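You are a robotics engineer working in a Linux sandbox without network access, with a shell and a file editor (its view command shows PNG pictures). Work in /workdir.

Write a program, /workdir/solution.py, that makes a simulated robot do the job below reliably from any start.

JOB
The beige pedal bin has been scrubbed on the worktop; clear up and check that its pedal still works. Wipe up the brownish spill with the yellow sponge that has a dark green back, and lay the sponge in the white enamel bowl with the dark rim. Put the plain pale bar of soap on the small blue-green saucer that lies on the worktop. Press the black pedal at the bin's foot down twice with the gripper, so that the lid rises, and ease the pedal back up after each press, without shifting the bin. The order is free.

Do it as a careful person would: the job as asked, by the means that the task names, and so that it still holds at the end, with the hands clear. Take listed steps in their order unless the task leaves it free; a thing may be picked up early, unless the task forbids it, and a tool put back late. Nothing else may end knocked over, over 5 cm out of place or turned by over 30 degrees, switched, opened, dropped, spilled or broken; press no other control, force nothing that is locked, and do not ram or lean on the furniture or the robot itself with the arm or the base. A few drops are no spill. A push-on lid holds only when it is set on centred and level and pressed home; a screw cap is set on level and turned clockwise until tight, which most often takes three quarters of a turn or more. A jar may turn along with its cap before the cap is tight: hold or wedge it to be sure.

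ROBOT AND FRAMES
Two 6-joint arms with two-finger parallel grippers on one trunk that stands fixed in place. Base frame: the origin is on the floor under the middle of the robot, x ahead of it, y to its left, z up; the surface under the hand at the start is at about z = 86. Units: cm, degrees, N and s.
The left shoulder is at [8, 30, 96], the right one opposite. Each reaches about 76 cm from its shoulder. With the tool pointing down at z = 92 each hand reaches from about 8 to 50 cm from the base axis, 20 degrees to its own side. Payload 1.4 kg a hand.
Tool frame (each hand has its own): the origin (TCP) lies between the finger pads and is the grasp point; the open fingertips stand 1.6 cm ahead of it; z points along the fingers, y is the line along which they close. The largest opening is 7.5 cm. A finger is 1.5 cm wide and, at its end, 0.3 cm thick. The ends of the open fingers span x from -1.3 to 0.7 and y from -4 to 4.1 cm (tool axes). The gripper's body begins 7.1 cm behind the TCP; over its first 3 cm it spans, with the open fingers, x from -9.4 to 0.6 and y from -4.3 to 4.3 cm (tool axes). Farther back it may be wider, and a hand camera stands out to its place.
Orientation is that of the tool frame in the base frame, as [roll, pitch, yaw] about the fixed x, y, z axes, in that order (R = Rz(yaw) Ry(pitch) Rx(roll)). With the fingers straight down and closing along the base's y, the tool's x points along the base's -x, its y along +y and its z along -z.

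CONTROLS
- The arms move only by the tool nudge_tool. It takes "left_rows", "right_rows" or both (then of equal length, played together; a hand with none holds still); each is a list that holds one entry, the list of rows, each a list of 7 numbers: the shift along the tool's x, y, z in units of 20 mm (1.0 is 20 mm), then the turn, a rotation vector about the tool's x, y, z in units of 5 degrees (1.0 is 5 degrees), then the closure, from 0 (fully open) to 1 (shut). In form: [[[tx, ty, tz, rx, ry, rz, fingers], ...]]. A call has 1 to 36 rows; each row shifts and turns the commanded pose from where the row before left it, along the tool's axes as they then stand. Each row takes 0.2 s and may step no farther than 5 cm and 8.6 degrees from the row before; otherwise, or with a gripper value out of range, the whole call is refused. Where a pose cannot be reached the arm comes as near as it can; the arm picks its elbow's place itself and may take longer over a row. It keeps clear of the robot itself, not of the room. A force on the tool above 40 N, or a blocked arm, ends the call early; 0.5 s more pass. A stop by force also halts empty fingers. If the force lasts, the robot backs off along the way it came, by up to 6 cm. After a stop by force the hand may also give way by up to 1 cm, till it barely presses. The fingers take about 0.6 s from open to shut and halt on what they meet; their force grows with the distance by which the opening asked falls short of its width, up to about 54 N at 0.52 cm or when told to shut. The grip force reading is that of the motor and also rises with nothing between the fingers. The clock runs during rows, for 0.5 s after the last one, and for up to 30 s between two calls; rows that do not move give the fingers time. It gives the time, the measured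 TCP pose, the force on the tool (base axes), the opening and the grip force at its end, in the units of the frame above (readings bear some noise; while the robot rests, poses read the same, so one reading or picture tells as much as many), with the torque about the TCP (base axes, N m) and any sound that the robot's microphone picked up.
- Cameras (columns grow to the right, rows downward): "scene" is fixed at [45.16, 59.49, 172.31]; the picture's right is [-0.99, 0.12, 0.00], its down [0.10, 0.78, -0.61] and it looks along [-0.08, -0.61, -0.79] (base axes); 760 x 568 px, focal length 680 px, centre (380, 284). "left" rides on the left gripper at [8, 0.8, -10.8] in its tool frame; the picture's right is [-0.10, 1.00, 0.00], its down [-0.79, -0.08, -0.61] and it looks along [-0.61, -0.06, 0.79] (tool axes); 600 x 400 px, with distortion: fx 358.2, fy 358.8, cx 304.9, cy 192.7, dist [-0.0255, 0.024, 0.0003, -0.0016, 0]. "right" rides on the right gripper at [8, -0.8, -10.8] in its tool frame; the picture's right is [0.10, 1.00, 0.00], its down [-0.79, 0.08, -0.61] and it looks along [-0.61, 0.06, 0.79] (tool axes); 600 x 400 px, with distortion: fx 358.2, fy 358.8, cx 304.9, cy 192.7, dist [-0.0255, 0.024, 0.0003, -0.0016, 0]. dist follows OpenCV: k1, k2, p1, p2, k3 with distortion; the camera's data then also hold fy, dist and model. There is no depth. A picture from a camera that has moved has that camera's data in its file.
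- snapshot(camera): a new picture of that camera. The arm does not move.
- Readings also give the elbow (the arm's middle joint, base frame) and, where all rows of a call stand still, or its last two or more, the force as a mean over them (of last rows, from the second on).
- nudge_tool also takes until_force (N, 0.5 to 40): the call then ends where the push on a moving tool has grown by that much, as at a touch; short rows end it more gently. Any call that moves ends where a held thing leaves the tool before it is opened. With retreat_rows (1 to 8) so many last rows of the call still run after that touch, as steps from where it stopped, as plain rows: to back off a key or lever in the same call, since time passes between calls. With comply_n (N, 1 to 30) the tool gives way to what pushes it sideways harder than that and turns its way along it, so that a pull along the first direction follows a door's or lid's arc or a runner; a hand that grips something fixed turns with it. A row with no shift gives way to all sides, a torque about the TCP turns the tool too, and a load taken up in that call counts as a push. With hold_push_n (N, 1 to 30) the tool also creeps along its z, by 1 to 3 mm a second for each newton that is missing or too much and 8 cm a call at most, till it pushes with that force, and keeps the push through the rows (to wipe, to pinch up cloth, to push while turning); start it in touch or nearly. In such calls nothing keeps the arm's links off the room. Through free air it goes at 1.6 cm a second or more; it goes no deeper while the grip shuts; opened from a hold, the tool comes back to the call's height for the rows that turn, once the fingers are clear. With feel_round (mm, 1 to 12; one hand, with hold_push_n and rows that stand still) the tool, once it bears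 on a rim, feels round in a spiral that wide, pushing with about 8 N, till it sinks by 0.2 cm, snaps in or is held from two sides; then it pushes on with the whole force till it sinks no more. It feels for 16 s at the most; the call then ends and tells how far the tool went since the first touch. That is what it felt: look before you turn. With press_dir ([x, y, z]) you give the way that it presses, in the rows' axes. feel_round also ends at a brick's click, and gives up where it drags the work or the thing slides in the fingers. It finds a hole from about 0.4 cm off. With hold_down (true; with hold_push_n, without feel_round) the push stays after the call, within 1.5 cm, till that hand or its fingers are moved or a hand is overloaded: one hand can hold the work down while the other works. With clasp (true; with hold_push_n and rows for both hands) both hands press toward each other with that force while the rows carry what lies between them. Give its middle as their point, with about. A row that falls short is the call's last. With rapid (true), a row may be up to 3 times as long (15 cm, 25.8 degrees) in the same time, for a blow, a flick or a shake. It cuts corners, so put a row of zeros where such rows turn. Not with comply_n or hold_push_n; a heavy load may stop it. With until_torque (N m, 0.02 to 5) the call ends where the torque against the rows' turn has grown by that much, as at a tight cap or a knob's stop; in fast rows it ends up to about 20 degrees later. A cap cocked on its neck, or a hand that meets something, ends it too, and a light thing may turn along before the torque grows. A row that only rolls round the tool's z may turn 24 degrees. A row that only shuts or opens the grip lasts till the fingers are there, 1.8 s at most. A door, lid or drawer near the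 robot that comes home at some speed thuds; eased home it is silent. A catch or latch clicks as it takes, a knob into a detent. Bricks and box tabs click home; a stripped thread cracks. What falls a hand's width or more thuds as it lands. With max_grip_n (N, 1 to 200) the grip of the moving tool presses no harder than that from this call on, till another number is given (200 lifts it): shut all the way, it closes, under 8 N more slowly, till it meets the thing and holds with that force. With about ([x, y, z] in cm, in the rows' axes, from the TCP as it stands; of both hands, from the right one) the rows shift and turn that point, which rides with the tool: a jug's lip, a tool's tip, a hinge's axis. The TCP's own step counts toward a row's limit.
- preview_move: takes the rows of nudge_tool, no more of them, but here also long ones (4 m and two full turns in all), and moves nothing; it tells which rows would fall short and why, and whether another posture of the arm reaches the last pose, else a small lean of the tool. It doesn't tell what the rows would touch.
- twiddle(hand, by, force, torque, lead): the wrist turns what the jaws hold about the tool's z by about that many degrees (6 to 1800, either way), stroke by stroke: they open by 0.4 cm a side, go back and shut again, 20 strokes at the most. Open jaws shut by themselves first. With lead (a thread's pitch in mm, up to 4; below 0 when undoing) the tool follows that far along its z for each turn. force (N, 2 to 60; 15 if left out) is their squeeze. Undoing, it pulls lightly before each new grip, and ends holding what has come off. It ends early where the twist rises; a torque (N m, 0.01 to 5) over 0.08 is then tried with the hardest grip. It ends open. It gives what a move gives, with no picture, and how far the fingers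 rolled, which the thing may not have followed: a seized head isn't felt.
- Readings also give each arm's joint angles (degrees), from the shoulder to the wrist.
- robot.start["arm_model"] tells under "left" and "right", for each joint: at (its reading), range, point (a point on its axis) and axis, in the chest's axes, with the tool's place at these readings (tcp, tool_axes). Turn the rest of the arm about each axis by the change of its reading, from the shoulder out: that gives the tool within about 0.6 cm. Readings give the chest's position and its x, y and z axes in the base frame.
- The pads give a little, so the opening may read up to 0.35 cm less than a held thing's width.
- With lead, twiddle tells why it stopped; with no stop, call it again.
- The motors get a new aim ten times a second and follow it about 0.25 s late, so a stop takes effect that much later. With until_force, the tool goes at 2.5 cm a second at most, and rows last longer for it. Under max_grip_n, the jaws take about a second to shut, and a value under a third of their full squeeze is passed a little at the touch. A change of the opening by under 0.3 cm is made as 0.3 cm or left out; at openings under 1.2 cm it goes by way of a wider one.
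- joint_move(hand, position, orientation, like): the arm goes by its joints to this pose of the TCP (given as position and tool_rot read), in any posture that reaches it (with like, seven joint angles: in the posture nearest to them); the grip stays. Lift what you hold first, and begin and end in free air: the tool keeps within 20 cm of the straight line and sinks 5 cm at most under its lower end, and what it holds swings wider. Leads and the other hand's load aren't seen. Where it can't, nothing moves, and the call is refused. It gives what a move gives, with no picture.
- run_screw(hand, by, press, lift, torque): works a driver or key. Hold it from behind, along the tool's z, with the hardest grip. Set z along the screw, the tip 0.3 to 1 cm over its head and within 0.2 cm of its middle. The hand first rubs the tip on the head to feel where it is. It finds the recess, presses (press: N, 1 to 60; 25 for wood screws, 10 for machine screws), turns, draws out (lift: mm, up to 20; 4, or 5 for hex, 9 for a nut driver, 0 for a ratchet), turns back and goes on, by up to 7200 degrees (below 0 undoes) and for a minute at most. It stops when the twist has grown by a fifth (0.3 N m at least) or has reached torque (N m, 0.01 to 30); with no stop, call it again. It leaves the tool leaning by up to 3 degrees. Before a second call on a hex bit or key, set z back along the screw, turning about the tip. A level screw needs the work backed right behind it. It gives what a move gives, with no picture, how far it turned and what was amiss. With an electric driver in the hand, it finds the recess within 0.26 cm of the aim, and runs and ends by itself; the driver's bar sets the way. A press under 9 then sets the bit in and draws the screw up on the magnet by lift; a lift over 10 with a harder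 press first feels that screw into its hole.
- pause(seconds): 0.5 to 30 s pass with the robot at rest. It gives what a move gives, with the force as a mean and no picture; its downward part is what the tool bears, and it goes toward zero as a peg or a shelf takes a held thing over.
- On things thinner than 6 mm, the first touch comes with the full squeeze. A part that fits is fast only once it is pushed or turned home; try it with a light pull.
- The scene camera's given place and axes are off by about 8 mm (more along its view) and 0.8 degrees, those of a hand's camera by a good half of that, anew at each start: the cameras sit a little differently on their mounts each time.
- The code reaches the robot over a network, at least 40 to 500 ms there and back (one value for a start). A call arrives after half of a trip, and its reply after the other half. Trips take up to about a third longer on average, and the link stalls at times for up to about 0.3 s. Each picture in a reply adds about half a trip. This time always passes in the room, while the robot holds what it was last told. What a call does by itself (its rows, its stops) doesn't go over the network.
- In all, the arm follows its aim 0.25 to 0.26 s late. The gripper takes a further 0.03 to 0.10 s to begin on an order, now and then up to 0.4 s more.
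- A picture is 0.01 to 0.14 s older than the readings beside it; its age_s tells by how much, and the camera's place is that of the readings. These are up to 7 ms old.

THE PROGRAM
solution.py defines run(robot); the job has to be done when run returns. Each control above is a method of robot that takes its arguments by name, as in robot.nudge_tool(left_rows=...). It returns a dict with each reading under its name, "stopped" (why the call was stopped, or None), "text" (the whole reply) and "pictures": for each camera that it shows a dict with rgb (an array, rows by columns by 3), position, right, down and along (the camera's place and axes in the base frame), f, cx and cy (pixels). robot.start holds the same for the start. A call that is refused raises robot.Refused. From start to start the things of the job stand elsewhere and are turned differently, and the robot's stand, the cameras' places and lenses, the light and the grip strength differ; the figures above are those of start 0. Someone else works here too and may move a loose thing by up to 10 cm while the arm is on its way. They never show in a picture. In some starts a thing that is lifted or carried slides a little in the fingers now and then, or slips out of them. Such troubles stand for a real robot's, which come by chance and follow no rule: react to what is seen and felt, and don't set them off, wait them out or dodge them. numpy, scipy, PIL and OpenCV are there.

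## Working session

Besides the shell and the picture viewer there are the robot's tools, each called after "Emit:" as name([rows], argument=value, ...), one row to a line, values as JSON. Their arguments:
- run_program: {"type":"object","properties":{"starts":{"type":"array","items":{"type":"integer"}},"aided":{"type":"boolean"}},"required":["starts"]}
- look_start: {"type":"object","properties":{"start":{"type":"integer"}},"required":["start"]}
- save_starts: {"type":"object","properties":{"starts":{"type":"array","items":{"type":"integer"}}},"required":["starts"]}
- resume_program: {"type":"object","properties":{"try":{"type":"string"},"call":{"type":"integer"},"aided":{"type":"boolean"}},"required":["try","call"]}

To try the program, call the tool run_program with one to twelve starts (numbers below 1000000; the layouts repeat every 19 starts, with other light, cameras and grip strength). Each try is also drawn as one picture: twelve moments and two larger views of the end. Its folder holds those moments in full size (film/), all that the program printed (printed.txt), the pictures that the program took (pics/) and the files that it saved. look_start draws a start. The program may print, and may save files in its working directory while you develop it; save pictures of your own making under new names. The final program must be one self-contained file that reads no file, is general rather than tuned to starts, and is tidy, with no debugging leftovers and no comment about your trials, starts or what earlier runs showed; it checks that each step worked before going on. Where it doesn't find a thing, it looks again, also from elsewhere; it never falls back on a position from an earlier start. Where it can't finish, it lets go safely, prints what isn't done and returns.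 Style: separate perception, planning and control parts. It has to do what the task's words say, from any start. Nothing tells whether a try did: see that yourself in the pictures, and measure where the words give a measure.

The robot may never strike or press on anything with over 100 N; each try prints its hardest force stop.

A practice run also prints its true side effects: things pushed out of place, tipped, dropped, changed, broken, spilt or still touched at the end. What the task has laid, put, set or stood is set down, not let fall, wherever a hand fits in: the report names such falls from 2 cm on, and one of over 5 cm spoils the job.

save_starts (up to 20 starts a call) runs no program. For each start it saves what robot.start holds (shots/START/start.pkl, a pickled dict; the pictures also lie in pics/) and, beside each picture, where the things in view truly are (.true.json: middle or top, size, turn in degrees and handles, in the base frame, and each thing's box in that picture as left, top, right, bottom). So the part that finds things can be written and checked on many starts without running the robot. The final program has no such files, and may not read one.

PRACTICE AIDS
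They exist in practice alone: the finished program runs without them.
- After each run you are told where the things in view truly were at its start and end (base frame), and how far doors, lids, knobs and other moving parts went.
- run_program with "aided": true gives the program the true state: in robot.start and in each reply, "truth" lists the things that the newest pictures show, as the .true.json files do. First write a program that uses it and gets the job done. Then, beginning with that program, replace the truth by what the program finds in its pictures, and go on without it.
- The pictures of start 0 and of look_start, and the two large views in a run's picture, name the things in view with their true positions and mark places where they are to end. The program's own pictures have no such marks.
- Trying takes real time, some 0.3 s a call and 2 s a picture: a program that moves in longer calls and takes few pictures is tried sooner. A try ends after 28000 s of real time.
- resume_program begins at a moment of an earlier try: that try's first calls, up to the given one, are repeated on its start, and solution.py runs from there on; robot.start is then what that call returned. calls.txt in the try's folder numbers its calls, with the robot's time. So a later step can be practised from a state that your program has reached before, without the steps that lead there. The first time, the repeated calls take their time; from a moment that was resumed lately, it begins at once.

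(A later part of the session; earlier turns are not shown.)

```bash
cd /workdir && sed -n 140,465p src/b_perception.py
```

```text
            "sponge": (redness < -1.5) & (hue < 158) & (chroma > 14) & ((light > 35) | (a < -7)) | green,
            "green": green,
            "vivid": (a < -6) & (light < 62) | (redness < -1.5) & (hue < 125) & (chroma > 38),    # the sponge against the bowl
            "teal": (hue > 145) & (hue < 230) & (chroma > 8) & (light > 35),
            "white": (light > 48) & (chroma < 32) & (a < 9) & (a > -9),
            "black": (light < 42) & (chroma < 23) & (a > -7),
            "line": cv2.dilate(thin_dark.astype(np.uint8), disc(5)) > 0,
        }
        masks["bare"] = masks["worktop"] & (a > 11)
        return {name: mask.astype(np.float32) for name, mask in masks.items()}

    def share(self, colour, camera, points, unseen):
        """The share of the points in view that has a colour; unseen if hardly any are in view."""
        pixels = self.project(camera, points)
        seen = sample(self.open, pixels) > 0.99
        return float(sample(self.colours[colour], pixels[seen]).mean()) if seen.sum() >= max(3, len(points) / 4) else unseen

    def edges(self, colour):
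        """Points and outward normals where a colour meets its background (white: a dark rim)."""
        if colour not in self.found_edges:
            mask = cv2.morphologyEx(self.colours[colour].astype(np.uint8), cv2.MORPH_OPEN, np.ones((3, 3)))
            contours = [c[:, 0].astype(float) for c in cv2.findContours(mask, cv2.RETR_LIST, cv2.CHAIN_APPROX_NONE)[0] if len(c) > 24]
            points = np.vstack([np.zeros((1, 2))] + contours)
            normals = np.vstack([np.ones((1, 2))] + [(np.roll(c, -3, 0) - np.roll(c, 3, 0))[:, ::-1] * [-1, 1] for c in contours])
            normals /= np.linalg.norm(normals, axis=1, keepdims=True) + 1e-9
            steps = np.arange(-3.0, 5.1 if colour == "white" else 3.6, 0.5)
            across = points[:, None] + steps[:, None] * normals[:, None]
            profile = sample(self.lab, across)
            good = sample(self.open, across).min(axis=1) > 0.99
            if colour == "white":
                light = profile[..., 0]
                depth = np.minimum(light[:, :1] - 12, light[:, -1:]) - light
                weight = np.maximum(depth - 0.6 * depth.max(axis=1, keepdims=True), 0) + 1e-9
                offset = weight @ steps / weight.sum(axis=1)
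                good &= depth.max(axis=1) > 5
            else:
                profile = (profile - profile[:, :1]) * [0.4, 1.0, 0.5]
                change = profile[:, -1:]
                share = (profile * change).sum(axis=2) / ((change ** 2).sum(axis=2) + 1)
                offset = steps[-1] + 0.25 - 0.5 * share.clip(0, 1).sum(axis=1)
                behind = sum(self.colours[name] for name in BACKGROUNDS.get(colour, ["worktop"]))
                good &= (sample(behind, across[:, -1]) > 0.5) & (np.linalg.norm(change[:, 0], axis=1) > 5)
            self.found_edges[colour] = (points + offset[:, None] * normals)[good], normals[good]
        return self.found_edges[colour]


def outline(view, camera, points):
    """The corners of a convex part's outline in a picture."""
    pixels = view.project(camera, points)
    return pixels[cv2.convexHull(pixels.astype(np.float32), returnPoints=False).ravel()]


def outline_distance(view, camera, model, pose, pixels):
    """How far pixels lie outside a thing's outline, and the outline's normal there."""
    distances, normals = [], []
    for part in model.parts:
        corners = outline(view, camera, pose.carry(part))
        sides = (np.roll(corners, -1, 0) - corners)[:, ::-1] * [1, -1]
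        sides /= np.linalg.norm(sides, axis=1, keepdims=True) + 1e-9
        beyond = pixels @ sides.T - (corners * sides).sum(axis=1)
        distances.append(beyond.max(axis=1))
        normals.append(sides[beyond.argmax(axis=1)])
    nearest, each = np.argmin(distances, axis=0), np.arange(len(pixels))
    return np.array(distances)[nearest, each], np.array(normals)[nearest, each]


def slopes(function, values, step=0.01):
    base = function(values)
    return base, np.array([function(values + step * unit) - base for unit in np.eye(len(values))]).T / step


@dataclass
class Match:
    """A thing's outline laid over a picture."""
    values: np.ndarray      # the camera's two twists, then the thing's pose
    spread: np.ndarray      # their covariance
    support: float          # share of the outline that lies on edges
    surprise: float         # squared distance from what was expected, in standard deviations

    @property
    def pose(self):
        return Pose.of(self.values[12:])


def match_outline(view, model, expected, spread):
    """Fits camera errors and a thing's pose to a picture's edges; None if it isn't seen there."""
    values = np.array(expected, float)
    points, normals = view.edges(model.colour)
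    scale = view.scale(view.camera(values), values[12:15])
    noise = 0.5 + 0.04 * scale
    stiffness = np.linalg.inv(spread)

    def distance(v, pixels):
        return outline_distance(view, view.camera(v), model, Pose.of(v[12:]), pixels)

    near = np.abs(distance(values, points)[0]) < 4.5 * scale
    points, normals = points[near], normals[near]
    for gate in (3.0, 2.5, 2.0, 1.5, 1.0, 0.7, 0.5, 0.35, 0.25, 0.25):
        gate = max(gate * scale, 2.0)
        off, facing = distance(values, points)
        used = np.flatnonzero((np.abs(off) < gate) & ((facing * normals).sum(axis=1) > 0.6))
        if len(used) < 15:
            return None
        few = points[used[::1 + len(used) // 120]]
        off, slope = slopes(lambda v: distance(v, few)[0], values)
        worth = min(len(used) / scale / 3, 10) / len(few)       # neighbours err alike: 3 cm of edge count once
        weight = worth / noise ** 2 / (1 + (3 * off / gate) ** 2)
        information = slope.T @ (weight[:, None] * slope) + stiffness
        values -= np.linalg.solve(information, slope.T @ (weight * off) + stiffness @ (values - expected))
    support = judge_outline(view, model, values, points[used], gate)
    if not support:
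        return None
    return Match(values, np.linalg.inv(information), support, float((values - expected) @ stiffness @ (values - expected)))


def overflows(view, model, match):
    """Whether a thing's colour goes on beyond a matched outline; a rim and a pedal have more of theirs round them."""
    camera = view.camera(match.values)
    along = outline_marks(outline(view, camera, match.pose.carry(model.parts[0])))
    outward = along - along.mean(axis=0)
    beyond = along + outward / np.linalg.norm(outward, axis=1, keepdims=True) * (3 + 0.4 * view.scale(camera, match.pose.p))
    seen = sample(view.open, beyond)
    return model.colour not in ("white", "black") and sample(view.colours[model.colour], beyond) @ seen > 0.3 * seen.sum()


def looks_right(view, model, match):
    """Whether the probes bear a match out, and the thing's colour ends at its outline."""
    camera = view.camera(match.values)
    return (all(view.share(colour, camera, match.pose.carry(points), 0.2) >= least for points, colour, least in model.probes)
            and not overflows(view, model, match))


def outline_marks(corners, count=80):
    loop = np.vstack([corners, corners[:1]])
    run = np.r_[0, np.cumsum(np.linalg.norm(np.diff(loop, axis=0), axis=1))]
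    marks = np.linspace(0, run[-1], count, endpoint=False)
    return np.c_[np.interp(marks, run, loop[:, 0]), np.interp(marks, run, loop[:, 1])]


def judge_outline(view, model, values, points, gate):
    """The share of an outline that lies on edges, or 0 if the picture speaks against the thing."""
    camera, pose = view.camera(values), Pose.of(values[12:])
    probes, colour, least = model.probes[0]
    if view.share(colour, camera, pose.carry(probes), 1.0) < least:
        return 0.0
    corners = outline(view, camera, pose.carry(model.parts[0]))
    inside = (cv2.erode(view.region(corners), disc(5)) > 0) & (view.open > 0)
    if inside.sum() < 40 or view.colours["bare"][inside].mean() > 0.08:
        return 0.0
    share = float((np.linalg.norm(outline_marks(corners)[:, None] - points, axis=2).min(axis=1) < gate).mean())
    return share if share >= 0.2 else 0.0


def likely_places(view, camera, model, near=None, count=3):
    """The poses on the worktop, or near a point, at which a picture's colours fit a thing best."""
    spans = (WORK_X, WORK_Y) if near is None else [(middle - STRAY, middle + STRAY) for middle in near[:2]]
    xs, ys = np.meshgrid(*(np.arange(*span) for span in spans), indexing="ij")
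    places = np.stack([xs, ys, np.full(xs.shape, TOP)], axis=-1)
    scores = []
    for yaw in model.yaws:
        score = 1.0
        for probes, colour, _ in model.probes:
            pixels = view.project(camera, places[:, :, None] + Pose.flat([0, 0], yaw, 0).carry(probes))
            score = score * sample(view.colours[colour] * view.open, pixels).mean(axis=2)
        scores.append(ndimage.gaussian_filter(score, 0.8))
    best, found = np.max(scores, axis=0), []
    while len(found) < count and best.max() > 0.04:
        cell = np.unravel_index(best.argmax(), best.shape)
        found.append(Pose.flat(places[cell], model.yaws[np.argmax([score[cell] for score in scores])]))
        best[np.hypot(xs - xs[cell], ys - ys[cell]) < 4] = 0
    return found


def find_fingertip(view, expected):
    """The apex of the dark finger near a pixel, or None if its background is dark too."""
    u, v = expected.round().astype(int)
    light, a, b = cv2.split(view.lab[v - 36:v + 44, u - 36:u + 36])
    tone = light + 0.8 * np.hypot(a, b)
    finger, behind = np.percentile(tone[-10:], 15), np.median(tone[:40])
    labels, count = ndimage.label(tone < (finger + behind) / 2)
    if behind - finger < 35 or not labels[-1].any():
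        return None
    rows, columns = np.nonzero(labels == np.bincount(labels[-1][labels[-1] > 0]).argmax())
    top = rows.min()
    if top < 3 or np.ptp(columns[rows < top + 12]) > 20:
        return None
    return np.array([u - 36 + columns[rows < top + 3].mean(), v - 36 + top - 0.5])


def finger_hulls(gap):
    """Point sets round the two fingers and the body behind them, in the tool frame."""
    finger = np.array([[0.6, 0, 1.6], [-1.3, 0, 1.6], [0.6, 0.3, 1.6], [0.6, 0, -7], [-6, 0, -7], [0.6, 1.9, -6.2]])
    return [(finger + [0, gap / 2, 0]) * [1, side, 1] for side in (1, -1)] + [
        np.array(list(product((0.9, -9.4), (-5.0, 5.0), (-6.3, -8.0))))]


class Belief:
    """A Kalman filter over the things' poses and the errors of cameras and joints."""

    JOINT_OFFSETS = np.array([1.0, 1.0, 1.0, 1.5, 1.8, 2.5])
    JOINT_PLAY = np.array([0.25, 0.3, 0.4, 0.8, 0.9, 0.9])
    WOBBLE = np.array([0.06] * 3 + [0.25] * 3)
    LYING = np.array([4.0, 4.0, 0.05, 0.3, 0.3, 25.0])
    PROPPED = np.array([4.0, 4.0, 0.25, 7.0, 7.0, 25.0])
    HELD = np.array([0.6, 0.6, 0.8, 4.0, 8.0, 4.0])
    STAYED, SURPRISE = 12.0, 22.0       # the most surprise for a thing at its old place, and for any match

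    def __init__(self):
        self.slots, self.mean, self.spread = {}, np.zeros(0), np.zeros((0, 0))
        self.last_joints = {}
        self.reset("scene", [0.7] * 3 + [0.7] * 3)
        self.reset("scene mount", [0.01] * 6)
        for hand in SIDE:
            self.reset(hand, self.JOINT_OFFSETS)
            self.reset(hand + " play", self.JOINT_PLAY)
            self.reset(hand + " wobble", self.WOBBLE)
            self.reset(hand + " mount", [0.3] * 3 + [0.4] * 3)

    def reset(self, name, deviations, values=0.0):
        if name not in self.slots:
            self.slots[name] = slice(len(self.mean), len(self.mean) + 6)
            self.mean, self.spread = np.pad(self.mean, (0, 6)), np.pad(self.spread, (0, 6))
        self.fade(name, 0.0, deviations)
        self.mean[self.slots[name]] = values

    def fade(self, name, kept, deviations):
        """Keeps a share of what is known about a slot and fills up with its usual scatter."""
        slot = self.slots[name]
        self.mean[slot] *= kept
        self.spread[slot] *= kept
        self.spread[:, slot] *= kept
        self.spread[slot, slot] += (1 - kept ** 2) * np.diag(np.square(deviations))

    def pick(self, name):
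        return np.eye(len(self.mean))[self.slots[name]]

    def play_kept(self, hand, posture):
        return float(np.exp(-np.linalg.norm(posture.joints - self.last_joints.get(hand, posture.joints)) / 90))

    def advance(self, hand, reading):
        """Moves on to the posture in which a hand takes its next picture."""
        posture = Posture(hand, reading)
        self.fade(hand + " play", self.play_kept(hand, posture), self.JOINT_PLAY)
        self.fade(hand + " wobble", 0.0, self.WOBBLE)
        self.last_joints[hand] = posture.joints

    def tool_error(self, hand, reading):
        posture = Posture(hand, reading)
        kept = self.play_kept(hand, posture)
        joints = self.mean[self.slots[hand]] + kept * self.mean[self.slots[hand + " play"]]
        return posture.jacobian @ joints + kept * self.mean[self.slots[hand + " wobble"]]

    def true_pose(self, hand, reading):
        return reading.twisted(self.tool_error(hand, reading))

    def reading_for(self, hand, pose):
        """What the arm reads when its tool truly is at a pose."""
        return pose.twisted(-self.tool_error(hand, pose.twisted(-self.tool_error(hand, pose))))

    def errors_of(self, view):
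        """The matrix that takes the state to the two twists of a view's camera."""
        name, carrier = view.name, self.pick(view.name)
        if name in SIDE:
            carrier = Posture(name, view.carrier).jacobian @ (carrier + self.pick(name + " play")) + self.pick(name + " wobble")
        return np.vstack([carrier, self.pick(name + " mount")])

    def camera(self, view):
        return view.camera(self.errors_of(view) @ self.mean)

    def mount(self, view):
        """The pose of a hand's camera in the tool frame."""
        return view.mount.twisted(self.pick(view.name + " mount") @ self.mean)

    def absorb(self, matrix, values, spread):
        """Takes on new values and a new covariance for matrix @ state."""
        before = matrix @ self.spread @ matrix.T
        gain = np.linalg.solve(before, matrix @ self.spread).T
        self.mean += gain @ (values - matrix @ self.mean)
        self.spread -= gain @ (before - spread) @ gain.T
        self.spread = (self.spread + self.spread.T) / 2

    def pose(self, thing):
        return Pose.of(self.mean[self.slots[thing]]) if thing in self.slots else None

    @property
    def things(self):
        return {thing: self.pose(thing) for thing in MODELS if thing in self.slots}

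    def learn_mount(self, view):
        """Learns how a hand's camera sits from where it sees the open fingertips."""
        matrix = self.pick(view.name + " mount")
        tips = (FINGERTIP + [0, view.gap / 2, 0]) * np.array([[1, 1, 1], [1, -1, 1]])
        expected, slope = slopes(lambda twist: view.project(view.mount.twisted(twist), tips).ravel(), matrix @ self.mean)
        seen = [find_fingertip(view, pixel) for pixel in expected.reshape(2, 2)]
        if any(tip is None for tip in seen):
            return
        stiffness, miss = np.linalg.inv(matrix @ self.spread @ matrix.T), np.ravel(seen) - expected
        spread = np.linalg.inv(stiffness + slope.T @ slope / 1.5 ** 2)
        step = spread @ slope.T @ miss / 1.5 ** 2
        if step @ stiffness @ step + np.sum((miss - slope @ step) ** 2) / 1.5 ** 2 <= 2 * self.SURPRISE:
            self.absorb(matrix, matrix @ self.mean + step, spread)

    def track(self, view, thing):
        """Looks for a thing where it is believed to be."""
        matrix = np.vstack([self.errors_of(view), self.pick(thing)])
        match = match_outline(view, MODELS[thing], matrix @ self.mean, matrix @ self.spread @ matrix.T)
        if match is None or match.surprise > self.STAYED or overflows(view, MODELS[thing], match):
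            return None
        self.absorb(matrix, match.values, match.spread)
        return match

    def try_at(self, view, model, pose, deviations):
        """Matches a thing near a pose without taking the result on."""
        errors = self.errors_of(view)
        spread = np.diag(np.r_[np.zeros(12), np.square(deviations)])
        spread[:12, :12] = errors @ self.spread @ errors.T
        return match_outline(view, model, np.r_[errors @ self.mean, pose.values], spread)

    def search(self, view, thing, model, places, deviations):
        """Looks for a thing at these places and forgets its old one if it is found."""
        tries = [(self.try_at(view, model, pose, deviations), pose) for pose in places]
        tries = [(match, pose) for match, pose in tries if match and match.support >= 0.36
                 and match.surprise < self.SURPRISE and looks_right(view, model, match)]
        if not tries:
            return None
        match, pose = max(tries, key=lambda pair: pair[0].support)
```

```bash
cd /workdir && cat src/c_planning.py
```

```text
# =============================================================================
# Planning
# =============================================================================

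JOINT_LOW = np.array([-140, -80, 22, -86, -86, -115])
JOINT_HIGH = np.array([165, 112, 170, 86, 86, 115])
NEUTRAL = from_rpy(0, 160, 0)           # the tool's turn, relative to the arm's swing, that routes are reckoned from
WALLS = {name: np.vstack([chain(a, b, 9) for a, b in zip(section, section[1:])]) for name, section in {
    "bowl": ((0, 0.7), (4.3, 0.8), (5.5, 1.0), (6.5, 1.9), (7.4, 3.2), (8.3, 5.4)),
    "saucer": ((0, 0.8), (5.0, 0.9), (6.3, 1.05))}.items()}     # radius and height along a section
CLUTTER_HEIGHT = 6.0
MOUNT_RADIUS, MOUNT_HEIGHT = 7.5, 18.0  # the foot of an arm, which its own hand keeps clear of
INNER_RADIUS = 26.0                     # nearer to that foot a hand is not drawn in
GRIP_HEIGHT = {"soap": 2.4, "sponge": 2.4}      # of the TCP over a thing's foot
GRIP_OFFSETS = {"soap": (0, 1.2, 2.2, 2.8), "sponge": (0, 1.2, 2.2, 3.2)}
LOOK_RISE, AIM_RISE, PRESS_RISE = 7.0, 3.2, 3.0
SLIDE_ROOM = 2.0                        # kept free under a load, which may slide down in the fingers
PEDAL_TRAVEL = 2.7
LOW_STEP, HIGH_STEP = 1.0, 5.1          # from the prop up to the working fingertip, at the ends of a rock
WIPE_RUN_OUT = 3.5


def joint_slack(posture):
    """Degrees by which the joint nearest to its limit stays inside."""
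    return float(np.minimum(posture.joints - JOINT_LOW, JOINT_HIGH - posture.joints).min())


def box_distance(points, pose, size):
    beyond = np.abs(pose.inverse.carry(points) - [0, 0, size[2] / 2]) - np.array(size) / 2
    return np.linalg.norm(np.maximum(beyond, 0), axis=1) + np.minimum(beyond.max(axis=1), 0)


def drum_distance(points, centre, radius, height):
    beyond = np.c_[np.hypot(*(points - centre)[:, :2].T) - radius, points[:, 2] - TOP - height]
    return np.linalg.norm(np.maximum(beyond, 0), axis=1) + np.minimum(beyond.max(axis=1), 0)


def distance_to(thing, pose, points):
    if thing in WALLS:
        section = np.c_[np.hypot(*(points - pose.p)[:, :2].T), points[:, 2] - TOP]
        return np.linalg.norm(section[:, None] - WALLS[thing], axis=2).min(axis=1) - 0.15
    if thing == "bin":
        lid_tab = box_distance(points, pose @ Pose.flat([2, 0], 0, BIN_HEIGHT - 7), (6, 11, 10))
        return np.minimum(lid_tab, drum_distance(points, pose.carry([PEDAL_TO_BIN, 0, 0]), BIN_RADIUS + 0.3, BIN_HEIGHT + 25))
    return box_distance(points, pose, MODELS[thing].size)


def load_balls(thing, in_tool):
    """Balls along the lower edges of a held thing, in the tool frame."""
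    length, width, _ = MODELS[thing].size
    points = grid(length - 1, width - 1, 0.5, 6)
    return carry_balls(in_tool, np.c_[points, np.full(len(points), 0.5)])


def backed(pose, rise):
    """A tool pose raised, and drawn back the more the fingers are tilted."""
    return pose.shifted(rise * (UP - 0.7 * pose.R[:, 2] * [1, 1, 0]))


class Space:
    """Where one hand, with what it holds, may go."""

    def __init__(self, world, hand, gap=7.5, load=None, ignored=()):
        self.belief, self.clutter, self.hand = world.belief, world.clutter_distance, hand
        self.balls = np.vstack([hand_balls(hand, gap)] + ([] if load is None else [load]))
        self.own = len(hand_balls(hand, gap))
        things = {**self.belief.things, "bin": self.belief.pose("pedal")}
        self.things = {thing: pose for thing, pose in things.items() if pose and thing not in ignored}

    def slack(self, pose):
        return joint_slack(Posture(self.hand, self.belief.reading_for(self.hand, pose)))

    def clearance(self, pose, grounded=False):
        """The least distance to anything; a grounded load may touch the worktop."""
        balls = np.vstack([carry_balls(pose, self.balls), Posture(self.hand, pose).balls])
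        points, distances = balls[:, :3], balls[:, 2] - TOP
        if grounded:
            distances[self.own:len(self.balls)] = np.inf
        distances[:self.own] = np.minimum(distances[:self.own], drum_distance(points[:self.own], arm_base(self.hand), MOUNT_RADIUS, MOUNT_HEIGHT))
        for thing, place in self.things.items():
            distances = np.minimum(distances, distance_to(thing, place, points))
        distances = np.minimum(distances, np.hypot(self.clutter[cells_of(points)], np.maximum(points[:, 2] - TOP - CLUTTER_HEIGHT, 0)))
        return float((distances - balls[:, 3]).min())

    def allows(self, poses, margin=0.4, slack=5.0):
        return (all(self.slack(pose) >= slack for pose in poses)
                and all(self.clearance(pose, grounded=True) >= margin for pose in poses))

    def coordinates(self, pose):
        """Radius, swing, height and turn of a pose about the arm's own axis."""
        out = pose.p - arm_base(self.hand)
        swing = azimuth(out)
        return np.r_[np.hypot(*out[:2]), swing, pose.p[2], turn_vector(turn([0, 0, -swing]) @ pose.R @ NEUTRAL.T)]

    def pose_at(self, coordinates):
        radius, swing, height = coordinates[:3]
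        point = arm_base(self.hand) * [1, 1, 0] + radius * heading(swing) + height * UP
        return Pose(point, turn([0, 0, swing]) @ turn(coordinates[3:]) @ NEUTRAL)

    def raised(self, coordinates, rise, inward):
        """A via point above and behind a pose, drawn in till the arm reaches it."""
        via = coordinates + [0, 0, rise, 0, 0, 0]
        via[0] = max(via[0] - inward, min(via[0], INNER_RADIUS))
        while self.slack(self.pose_at(via)) < 3 and via[0] > INNER_RADIUS:
            via[0] -= 1.0
        return via

    def over(self, pose, rise):
        """A pose above another one that the arm reaches."""
        coordinates = self.coordinates(pose)
        return self.pose_at(self.raised(coordinates, rise, coordinates[0] - self.coordinates(backed(pose, rise))[0]))

    def unfolded(self, pose):
        """A pose taken out and up from the arm's foot, if it is cramped there."""
        lacking = max(INNER_RADIUS - self.coordinates(pose)[0], 0)
        return self.pose_at(self.coordinates(pose) + [lacking, 0, 0.55 * lacking, 0, 0, 0])

    def sweep(self, corners):
        """Poses about 2 cm apart along a line of coordinates."""
        line = [corners[0]]
        for a, b in zip(corners, corners[1:]):
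            length = np.linalg.norm((b - a) * [1, np.radians(max(a[0], b[0])), 1, 0.3, 0.3, 0.3])
            line.extend(chain(a, b, int(length / 2) + 2)[1:])
        return [self.pose_at(coordinates) for coordinates in line]

    def routes(self, first, last):
        """Lines of coordinates from one pose to another, the lowest and shortest first."""
        yield [first, last]
        for rise, inward in ((0, 6), (2, 0), (4, 0), (0, 12), (3, 6), (6, 2), (4, 12), (0, 20), (9, 6), (6, 20), (12, 14)):
            height = max(first[2], last[2]) + rise
            near, far = (self.raised(end, height - end[2], inward) for end in (first, last))
            yield from ([first, far, last], [first, near, last], [first, near, far, last])
        for radius, height in ((30, 97), (26, 103)):
            yield [first, *(np.r_[radius, end[1], height, 0, 0, 0] for end in (first, last)), last]

    def route(self, start, goal):
        """Poses that lead from start to goal clear of everything, or None."""
        ends = [(pose.p, self.clearance(pose) - 0.2) for pose in (start, goal)]
        least_slack = min(0.0, self.slack(start) - 1, self.slack(goal) - 1)

        def safe(pose, wanted):
            needed = min(wanted, *(room + 0.1 * np.linalg.norm(pose.p - point) for point, room in ends))
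            return self.clearance(pose) >= needed and self.slack(pose) >= least_slack

        for wanted in (1.5 + SLIDE_ROOM, 2.0, 1.0) if len(self.balls) > self.own else (2.0, 1.0):
            for corners in self.routes(self.coordinates(start), self.coordinates(goal)):
                poses = self.sweep(corners)
                if all(safe(pose, wanted) for pose in poses[2::3] + poses[1::3] + poses[::3]):
                    return poses
        return None


@dataclass(frozen=True)
class Hold:
    """A way to hold a block across its width."""
    thing: str
    hand: str
    tilt: float
    offset: float       # from the middle toward the near end

    @property
    def in_thing(self):
        return Pose.tool([-self.offset, 0, GRIP_HEIGHT[self.thing]], 0, self.tilt)

    @property
    def cost(self):
        return 0.02 * self.tilt + 0.3 * max(self.tilt - 48, 0) + 0.3 * self.offset ** 2


@dataclass(frozen=True)
class Grasp:
    """A hold from one end of a thing, perhaps leaning across it to gain reach."""
    hold: Hold
    bearing: float
    lean: float = 0.0

    def tool_at(self, pose):
        frame = Pose.flat(pose.p, self.bearing + wrap(pose.yaw - self.bearing, 180), pose.p[2])
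        tool = frame @ self.hold.in_thing
        return tool.twisted(np.r_[0.05 * abs(self.lean) * UP, self.lean * frame.R[:, 0]])


@dataclass(frozen=True)
class Press:
    """A way to work the pedal with one open finger; the other one can be propped on the worktop."""
    hand: str
    bearing: float      # from the prop toward the working finger, in the pedal's frame
    lean: float         # about the line through both
    side: int           # which finger works

    @property
    def tips(self):
        """The lowest corners of the working finger and of the prop, in the tool frame."""
        corner = -1.1 if self.lean * self.side > 0 else 0.5
        return np.array([[corner, 3.75 * self.side, 1.6], [corner, -4.05 * self.side, 1.6]])

    def tool_at(self, pedal, height=PEDAL_TOP, step=LOW_STEP):
        """With the working fingertip that high over the worktop, and the prop a step lower."""
        slope = np.degrees(np.arcsin(step / np.linalg.norm(self.tips[0] - self.tips[1])))
        axes = from_rpy(self.lean, -slope, self.bearing) @ from_rpy(180, 0, 90 * self.side)
        spot = np.array([-0.4, -1.8 * heading(self.bearing)[1], height])
        return Pose.flat(pedal.p, pedal.yaw) @ Pose(spot - axes @ self.tips[0], axes)


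def rest_height(thing, target, short):
    """How high the foot of a level thing rests that lies short of a dish's middle."""
    length, width, _ = MODELS[thing].size
    return float(np.interp(np.hypot(length / 2 + short, width / 2) - 0.3, *WALLS[target].T)) + 0.1


def approach(thing, in_tool, resting, rim=0.0):
    """The tool poses, over a rim of that height and down, by which a held thing is lowered to rest."""
    down = resting @ in_tool.inverse
    lowest = carry_balls(down, load_balls(thing, in_tool))[:, 2].min() - 0.5
    return backed(down, max(TOP + rim + 1.6 - lowest, AIM_RISE)), down


class Planner:
    """Chooses holds, places and strokes that the arms can reach without touching anything."""

    def __init__(self, world):
        self.world, self.belief = world, world.belief
        self.shunned = set()            # holds from which the camera didn't make the thing out

    def space(self, hand, **options):
        return Space(self.world, hand, **options)

    def holds(self, thing, offsets):
        holds = [Hold(thing, hand, tilt, offset) for hand, tilt, offset in product(SIDE, (10, 20, 28, 35, 40, 45, 49, 52), offsets)]
        return sorted(holds, key=lambda hold: hold.cost)

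    def can_take(self, grasp, pose):
        tool = grasp.tool_at(pose)
        return self.space(grasp.hold.hand, ignored=[grasp.hold.thing]).allows([tool, backed(tool, AIM_RISE)])

    def grasp(self, hold, pose, leans=(0,)):
        """A way to take a thing that lies at a pose, or None."""
        straight = azimuth(pose.p - arm_base(hold.hand))
        bearing = straight + wrap(pose.yaw - straight, 180)
        options = (Grasp(hold, bearing + flip, lean) for lean, flip in product(leans, (0, 180)))
        return next((grasp for grasp in options if self.can_take(grasp, pose)), None)

    def placing(self, hold, target, ease=0.0):
        """(cost, pose of the held thing) for laying it on the saucer or in the bowl, or None; ease narrows the margins."""
        thing, centre = hold.thing, self.belief.pose(target).p
        straight = azimuth(centre - arm_base(hold.hand))
        bare = self.space(hold.hand, gap=MODELS[thing].size[1] + 0.8, ignored=[thing])
        laden = self.space(hold.hand, load=load_balls(thing, hold.in_thing.inverse), ignored=[thing, target])
        options = []
        for short, nose_up, aside in product((0, 0.7, 1.4, 2.0), (-6, 0, 4, 8), (0, -15, 15, -30, 30)):
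            rest = rest_height(thing, target, short) + MODELS[thing].size[0] / 2 * abs(np.radians(nose_up))
            pose = Pose.of([*(centre - short * heading(straight + aside))[:2], TOP + rest, 0, -nose_up, straight + aside])
            slack = joint_slack(Posture(hold.hand, pose @ hold.in_thing))
            if slack > -1 - 8 * ease:
                options.append((0.7 * short ** 2 + 0.02 * nose_up ** 2 + 0.01 * abs(aside) + 0.15 * max(20 - slack, 0), pose))
        for cost, pose in sorted(options, key=lambda option: option[0]):
            above, tool = approach(thing, hold.in_thing.inverse, pose, MODELS[target].size[2])
            if (bare.clearance(tool) >= 0.3 - ease and bare.allows([above], 1.0 - ease, 1.0 - 8 * ease)
                    and laden.clearance(above) > 1.0 - ease):
                return cost, pose
        return None

    def strokes(self, hold, spill, ease=0.0):
        """(cost, poses of the sponge) that draw its face over all of a spill and back, or None; ease narrows the margins."""
        space = self.space(hold.hand, gap=6.0, load=load_balls("sponge", hold.in_thing.inverse), ignored=["sponge"])
        straight = azimuth(spill.mean(axis=0) - arm_base(hold.hand))
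        for run_out, aside in product((WIPE_RUN_OUT, WIPE_RUN_OUT - 1.5), (0, -15, 15, -30, 30, -50, 50)):
            frame = Pose.flat(spill.mean(axis=0), straight + aside)
            local = frame.inverse.carry(spill)
            low, high = local.min(axis=0), local.max(axis=0)
            spread = max((high[0] - low[0]) / 2 - 3.0, 0.7)
            near, far = (low[0] + high[0]) / 2 - spread, (low[0] + high[0]) / 2 + spread
            right, left = low[1] - run_out, high[1] + run_out
            poses = [frame @ Pose.flat(corner, 0, 0) for corner in ((near, right), (near, left), (far, left), (far, right))]
            tools = [pose @ hold.in_thing for pose in poses]
            between = [a.twisted(a.twist_to(b) / 2) for a, b in zip(tools, tools[1:] + tools[:1])]
            lifted = [tool.shifted(0.4 * UP) for tool in tools + between]
            if space.allows(lifted + [backed(tools[0], AIM_RISE)], margin=0.8 - ease, slack=8.0 - 8 * ease):
                return 0.01 * abs(aside) + WIPE_RUN_OUT - run_out + 0.08 * max(25 - min(map(space.slack, tools)), 0), poses
        return None

    def transfer(self, thing, use, offsets):
        """(grasp, None) if a grasp serves the use, else (grasp, pose to move the thing to first); or None."""
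        plans = ((hold, use(hold)) for hold in self.holds(thing, offsets))
        useful = sorted(((hold.cost + plan[0] + 2 * (hold in self.shunned), hold) for hold, plan in plans if plan), key=lambda pair: pair[0])
        if not useful:
            return None
        pose = self.belief.pose(thing)
        cost, direct = next(((cost, grasp) for cost, hold in useful for grasp in [self.grasp(hold, pose)] if grasp), (np.inf, None))
        if cost < useful[0][0] + 2.5:
            return direct, None
        return self.regrip(pose, [hold for _, hold in useful[:4]]) or (direct and (direct, None))

    def for_laying(self, thing, target):
        return self.transfer(thing, lambda hold: self.placing(hold, target), GRIP_OFFSETS[thing])

    def for_wiping(self, spill):
        return self.transfer("sponge", lambda hold: self.strokes(hold, spill), (0, 1.0))

    def regrip(self, pose, wanted):
        """A grasp, and a pose to set the thing down at so that one of the wanted holds can take it."""
        thing = wanted[0].thing
        for leans in ((0,), (5, -5), (10, -10), (16, -16)):
            grasps = list(filter(None, (self.grasp(hold, pose, leans) for hold in self.holds(thing, (0, 1.5, 2.5)))))[:10]
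            for second, spot in product(wanted if grasps else (), self.world.free_spots(thing, pose.p)[:40]):
                for aside in (0, -25, 25):
                    lying = Pose.flat(spot, azimuth(spot - arm_base(second.hand)) + aside)
                    if self.grasp(second, lying):
                        for grasp in grasps:
                            down = self.grasp(grasp.hold, lying)
                            if down:
                                return grasp, down.tool_at(lying) @ grasp.hold.in_thing.inverse
        return None

    def pedal_press(self):
        """The press that bends the soft joints least and keeps clear of the bin, or None."""
        pedal, options = self.belief.pose("pedal"), []
        for way in product(SIDE, range(-75, 76, 15), (-30, -24, -18, -12, 12, 18, 24, 30), (1, -1)):
            press = Press(*way)
            ends = ((press.tool_at(pedal), 16, press.tips[0]), (press.tool_at(pedal, HIGH_STEP, HIGH_STEP), 12, press.tips.mean(axis=0)))
            if all(joint_slack(Posture(press.hand, tool)) > 10 for tool, _, _ in ends):
                bends = [tool.twist_to(Posture(press.hand, tool).pressing(-force * UP, point)) for tool, force, point in ends]
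                options.append((max(np.linalg.norm(bend * [2, 2, 2, 1, 1, 1]) for bend in bends), press))
        for margin, (_, press) in product((1.6, 1.0), sorted(options, key=lambda option: option[0])):
            heights = ((PEDAL_TOP + PRESS_RISE, LOW_STEP), (PEDAL_TOP, LOW_STEP), (LOW_STEP + 2, LOW_STEP), (HIGH_STEP + 2, HIGH_STEP))
            if self.space(press.hand, ignored=["pedal"]).allows([press.tool_at(pedal, *pair) for pair in heights], margin, 6.0):
                return press
        return None


def park_pose(hand):
    """Out of the way, beside the robot."""
    swing = 70 * SIDE[hand]
    return Pose.tool(arm_base(hand) + 25 * heading(swing) + 6 * UP, swing, 25)


def survey_pose(hand, swing, distance=0.0):
    """High and near the robot, with the camera looking out over the worktop, or at a place that far away."""
    return Pose.tool(arm_base(hand) + np.clip(distance - 22, 27, 38) * heading(swing) + 11 * UP, swing, np.interp(distance, [45, 60], [18, 26]))
```

```bash
cd /workdir && cat src/d_control.py
```

```text
# =============================================================================
# Control
# =============================================================================

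FAST, CARRYING, GENTLE, EASING, CREEPING = 15.0, 9.0, 4.0, 0.4, 0.12       # cm a second
ROW_TIME, MOST_ROWS = 0.2, 36
GRIP_FORCE = {"soap": 35, "sponge": 6}
HELD_GAP = {"soap": (4.7, 6.2), "sponge": (1.0, 6.9)}


class Trouble(Exception):
    """A step didn't go as planned."""


class Arm:
    """One arm: its readings, the pose that it was last told to take, and what it holds."""

    def __init__(self, robot, hand):
        self.robot, self.hand = robot, hand
        self.closure = 0.0
        self.load, self.in_tool, self.taken_from = None, None, None
        self.read(robot.start)
        self.aim = self.reading

    def read(self, reply):
        self.reading = Pose.of([*reply[self.hand + "_position"], *reply[self.hand + "_tool_rot"]])
        self.gap = reply[self.hand + "_finger_gap"]
        self.joints = list(reply[self.hand + "_joint angles"])

    @property
    def lag(self):
        """How far the tool stays above its aim; it grows as the tool bears on something."""
        return self.reading.p[2] - self.aim.p[2]

    def send(self, poses, leeway=3.5, **options):
        """Plays one row for each pose; the tool may end that far from the last one."""
        for first in range(0, len(poses), MOST_ROWS):
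            line = [self.aim, *poses[first:first + MOST_ROWS]]
            steps = [a.inverse @ b for a, b in zip(line, line[1:])]
            rows = [[*(step.p / 2).tolist(), *(turn_vector(step.R) / 5).tolist(), self.closure] for step in steps]
            try:
                reply = self.robot.nudge_tool(**{self.hand + "_rows": [rows]}, **options)
            except self.robot.Refused as refusal:
                raise Trouble(f"a move was refused: {refusal}") from refusal
            give = self.reading.p - self.aim.p
            self.read(reply)
            fell_short = "out of reach" in reply["text"]        # the robot then aims at the nearest pose that it reaches
            self.aim = self.reading if reply["stopped"] else self.reading.shifted(-give) if fell_short else line[-1]
            if self.load and ("left the tool" in reply["text"] or self.gap < HELD_GAP[self.load][0]):
                thing, self.load = self.load, None
                raise Trouble(f"the {thing} slipped out of the fingers")
            if reply["stopped"]:
                raise Trouble(f"the {self.hand} arm was stopped: {reply['stopped']}")
            if fell_short:
                break
        if np.linalg.norm(self.reading.twist_to(poses[-1]) * [1, 1, 1, 0.3, 0.3, 0.3]) > leeway:
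            raise Trouble(f"the {self.hand} arm didn't get where it was sent")

    def realign(self):
        """Has the robot aim where the tool is, since after a stop its aim isn't known."""
        here = self.reading
        position, orientation = here.values.reshape(2, 3).tolist()
        with suppress(self.robot.Refused):
            self.read(self.robot.joint_move(hand=self.hand, position=position, orientation=orientation, like=self.joints))
            self.aim = here

    def follow(self, poses, speed, **options):
        """Leads the aim through poses, starting and ending softly."""
        line = [self.aim, *poses]
        twists = [a.twist_to(b) for a, b in zip(line, line[1:])]
        run = np.cumsum([0] + [max(np.linalg.norm(twist[:3]) / (speed * ROW_TIME), np.linalg.norm(twist[3:]) / 5.5, 1e-6) for twist in twists])
        time = np.linspace(0, 1, int(np.ceil(run[-1])) + 1)[1:]
        marks = np.interp(run[-1] * time ** 2 * (3 - 2 * time), run, np.arange(len(run)))
        legs = np.minimum(marks.astype(int), len(twists) - 1)
        self.send([line[leg].twisted(twists[leg] * (mark - leg)) for mark, leg in zip(marks, legs)], **options)

    def step_to(self, goal, **options):
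        """Moves the aim by what the reading lacks, which makes up for sag and friction."""
        self.follow([self.aim.twisted(self.reading.twist_to(goal))], GENTLE, **options)

    def grip(self, closure, force=200):
        self.closure = closure
        self.send([self.aim] * 3, leeway=np.inf, max_grip_n=force)

    def sink(self, depth, step=0.5, firmness=0.55, clear=-np.inf):
        """Goes on down till something bears the tool; tells whether anything did.

        Sticking joints feel like a light touch, so only a firm one counts on the part of the way that should be clear.
        """
        free, start = self.lag, self.reading.p[2]
        for _ in range(int(np.ceil(depth / step))):
            height = self.reading.p[2]
            self.follow([self.aim.shifted(-step * UP)], GENTLE)
            if height - self.reading.p[2] > 0.8 * step:
                free = max(free, self.lag)
            if self.lag > free + (firmness if start - self.reading.p[2] > clear else 1.6):
                return True
        return False


class Treadle:
    """Works a pedal that a fingertip has just touched.

    The pedal pushes back the harder the higher it gets, more than a soft arm can
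    hold, so it is let up by rocking the hand on the other finger, which stands
    on the worktop.
    """

    MOST_FORCE, ROCKING_FORCE = 21.0, 12.0

    def __init__(self, arm, tips, reading_at):
        self.arm, self.tips, self.reading_at = arm, tips, reading_at
        self.sag = reading_at(PEDAL_TOP, LOW_STEP).twist_to(arm.aim)
        self.top = arm.reading.carry(tips[0])

    @property
    def sunk(self):
        return self.top[2] - self.arm.reading.carry(self.tips[0])[2]

    def aim_at(self, height, step, force, propped=0.0):
        """The aim for a force of which a share goes through the prop."""
        posture = Posture(self.arm.hand, self.reading_at(height, step).twisted(self.sag))
        return posture.pressing(-force * UP, [1 - propped, propped] @ self.tips)

    def bear(self, *stance):
        self.arm.follow([self.aim_at(*stance)], GENTLE, leeway=np.inf)

    def press(self):
        """Pushes harder till the pedal gives, then deeper till it meets its stop; tells whether it got there."""
        force, depth = 6.5, 0.0
        while force < self.MOST_FORCE and depth < PEDAL_TRAVEL + 1 and apart(self.arm.reading.carry(self.tips[0]), self.top) < 1.5:
            before = self.sunk
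            if before > depth + 0.4 or before > PEDAL_TRAVEL - 0.2:
                depth += 0.5
            else:
                force += 1.5
            self.bear(PEDAL_TOP - depth, LOW_STEP, force)
            if self.sunk > PEDAL_TRAVEL - 0.2 and self.sunk - before < 0.2:
                return True
        return False

    def ease_up(self):
        """Sets the prop down and rocks the working finger up, at a creep where the lid comes home."""
        self.bear(LOW_STEP, LOW_STEP, self.ROCKING_FORCE, 0.6)
        slow = PEDAL_TOP - 1.0
        steps = np.r_[np.arange(LOW_STEP, slow, EASING * ROW_TIME), np.arange(slow, HIGH_STEP, CREEPING * ROW_TIME)]
        shares = np.interp(steps, [LOW_STEP, PEDAL_TOP], [0.6, 0.35])
        self.arm.send([self.aim_at(step, step, self.ROCKING_FORCE, share) for step, share in zip(steps, shares)], leeway=np.inf)
        self.bear(HIGH_STEP, HIGH_STEP, 0.0)
```

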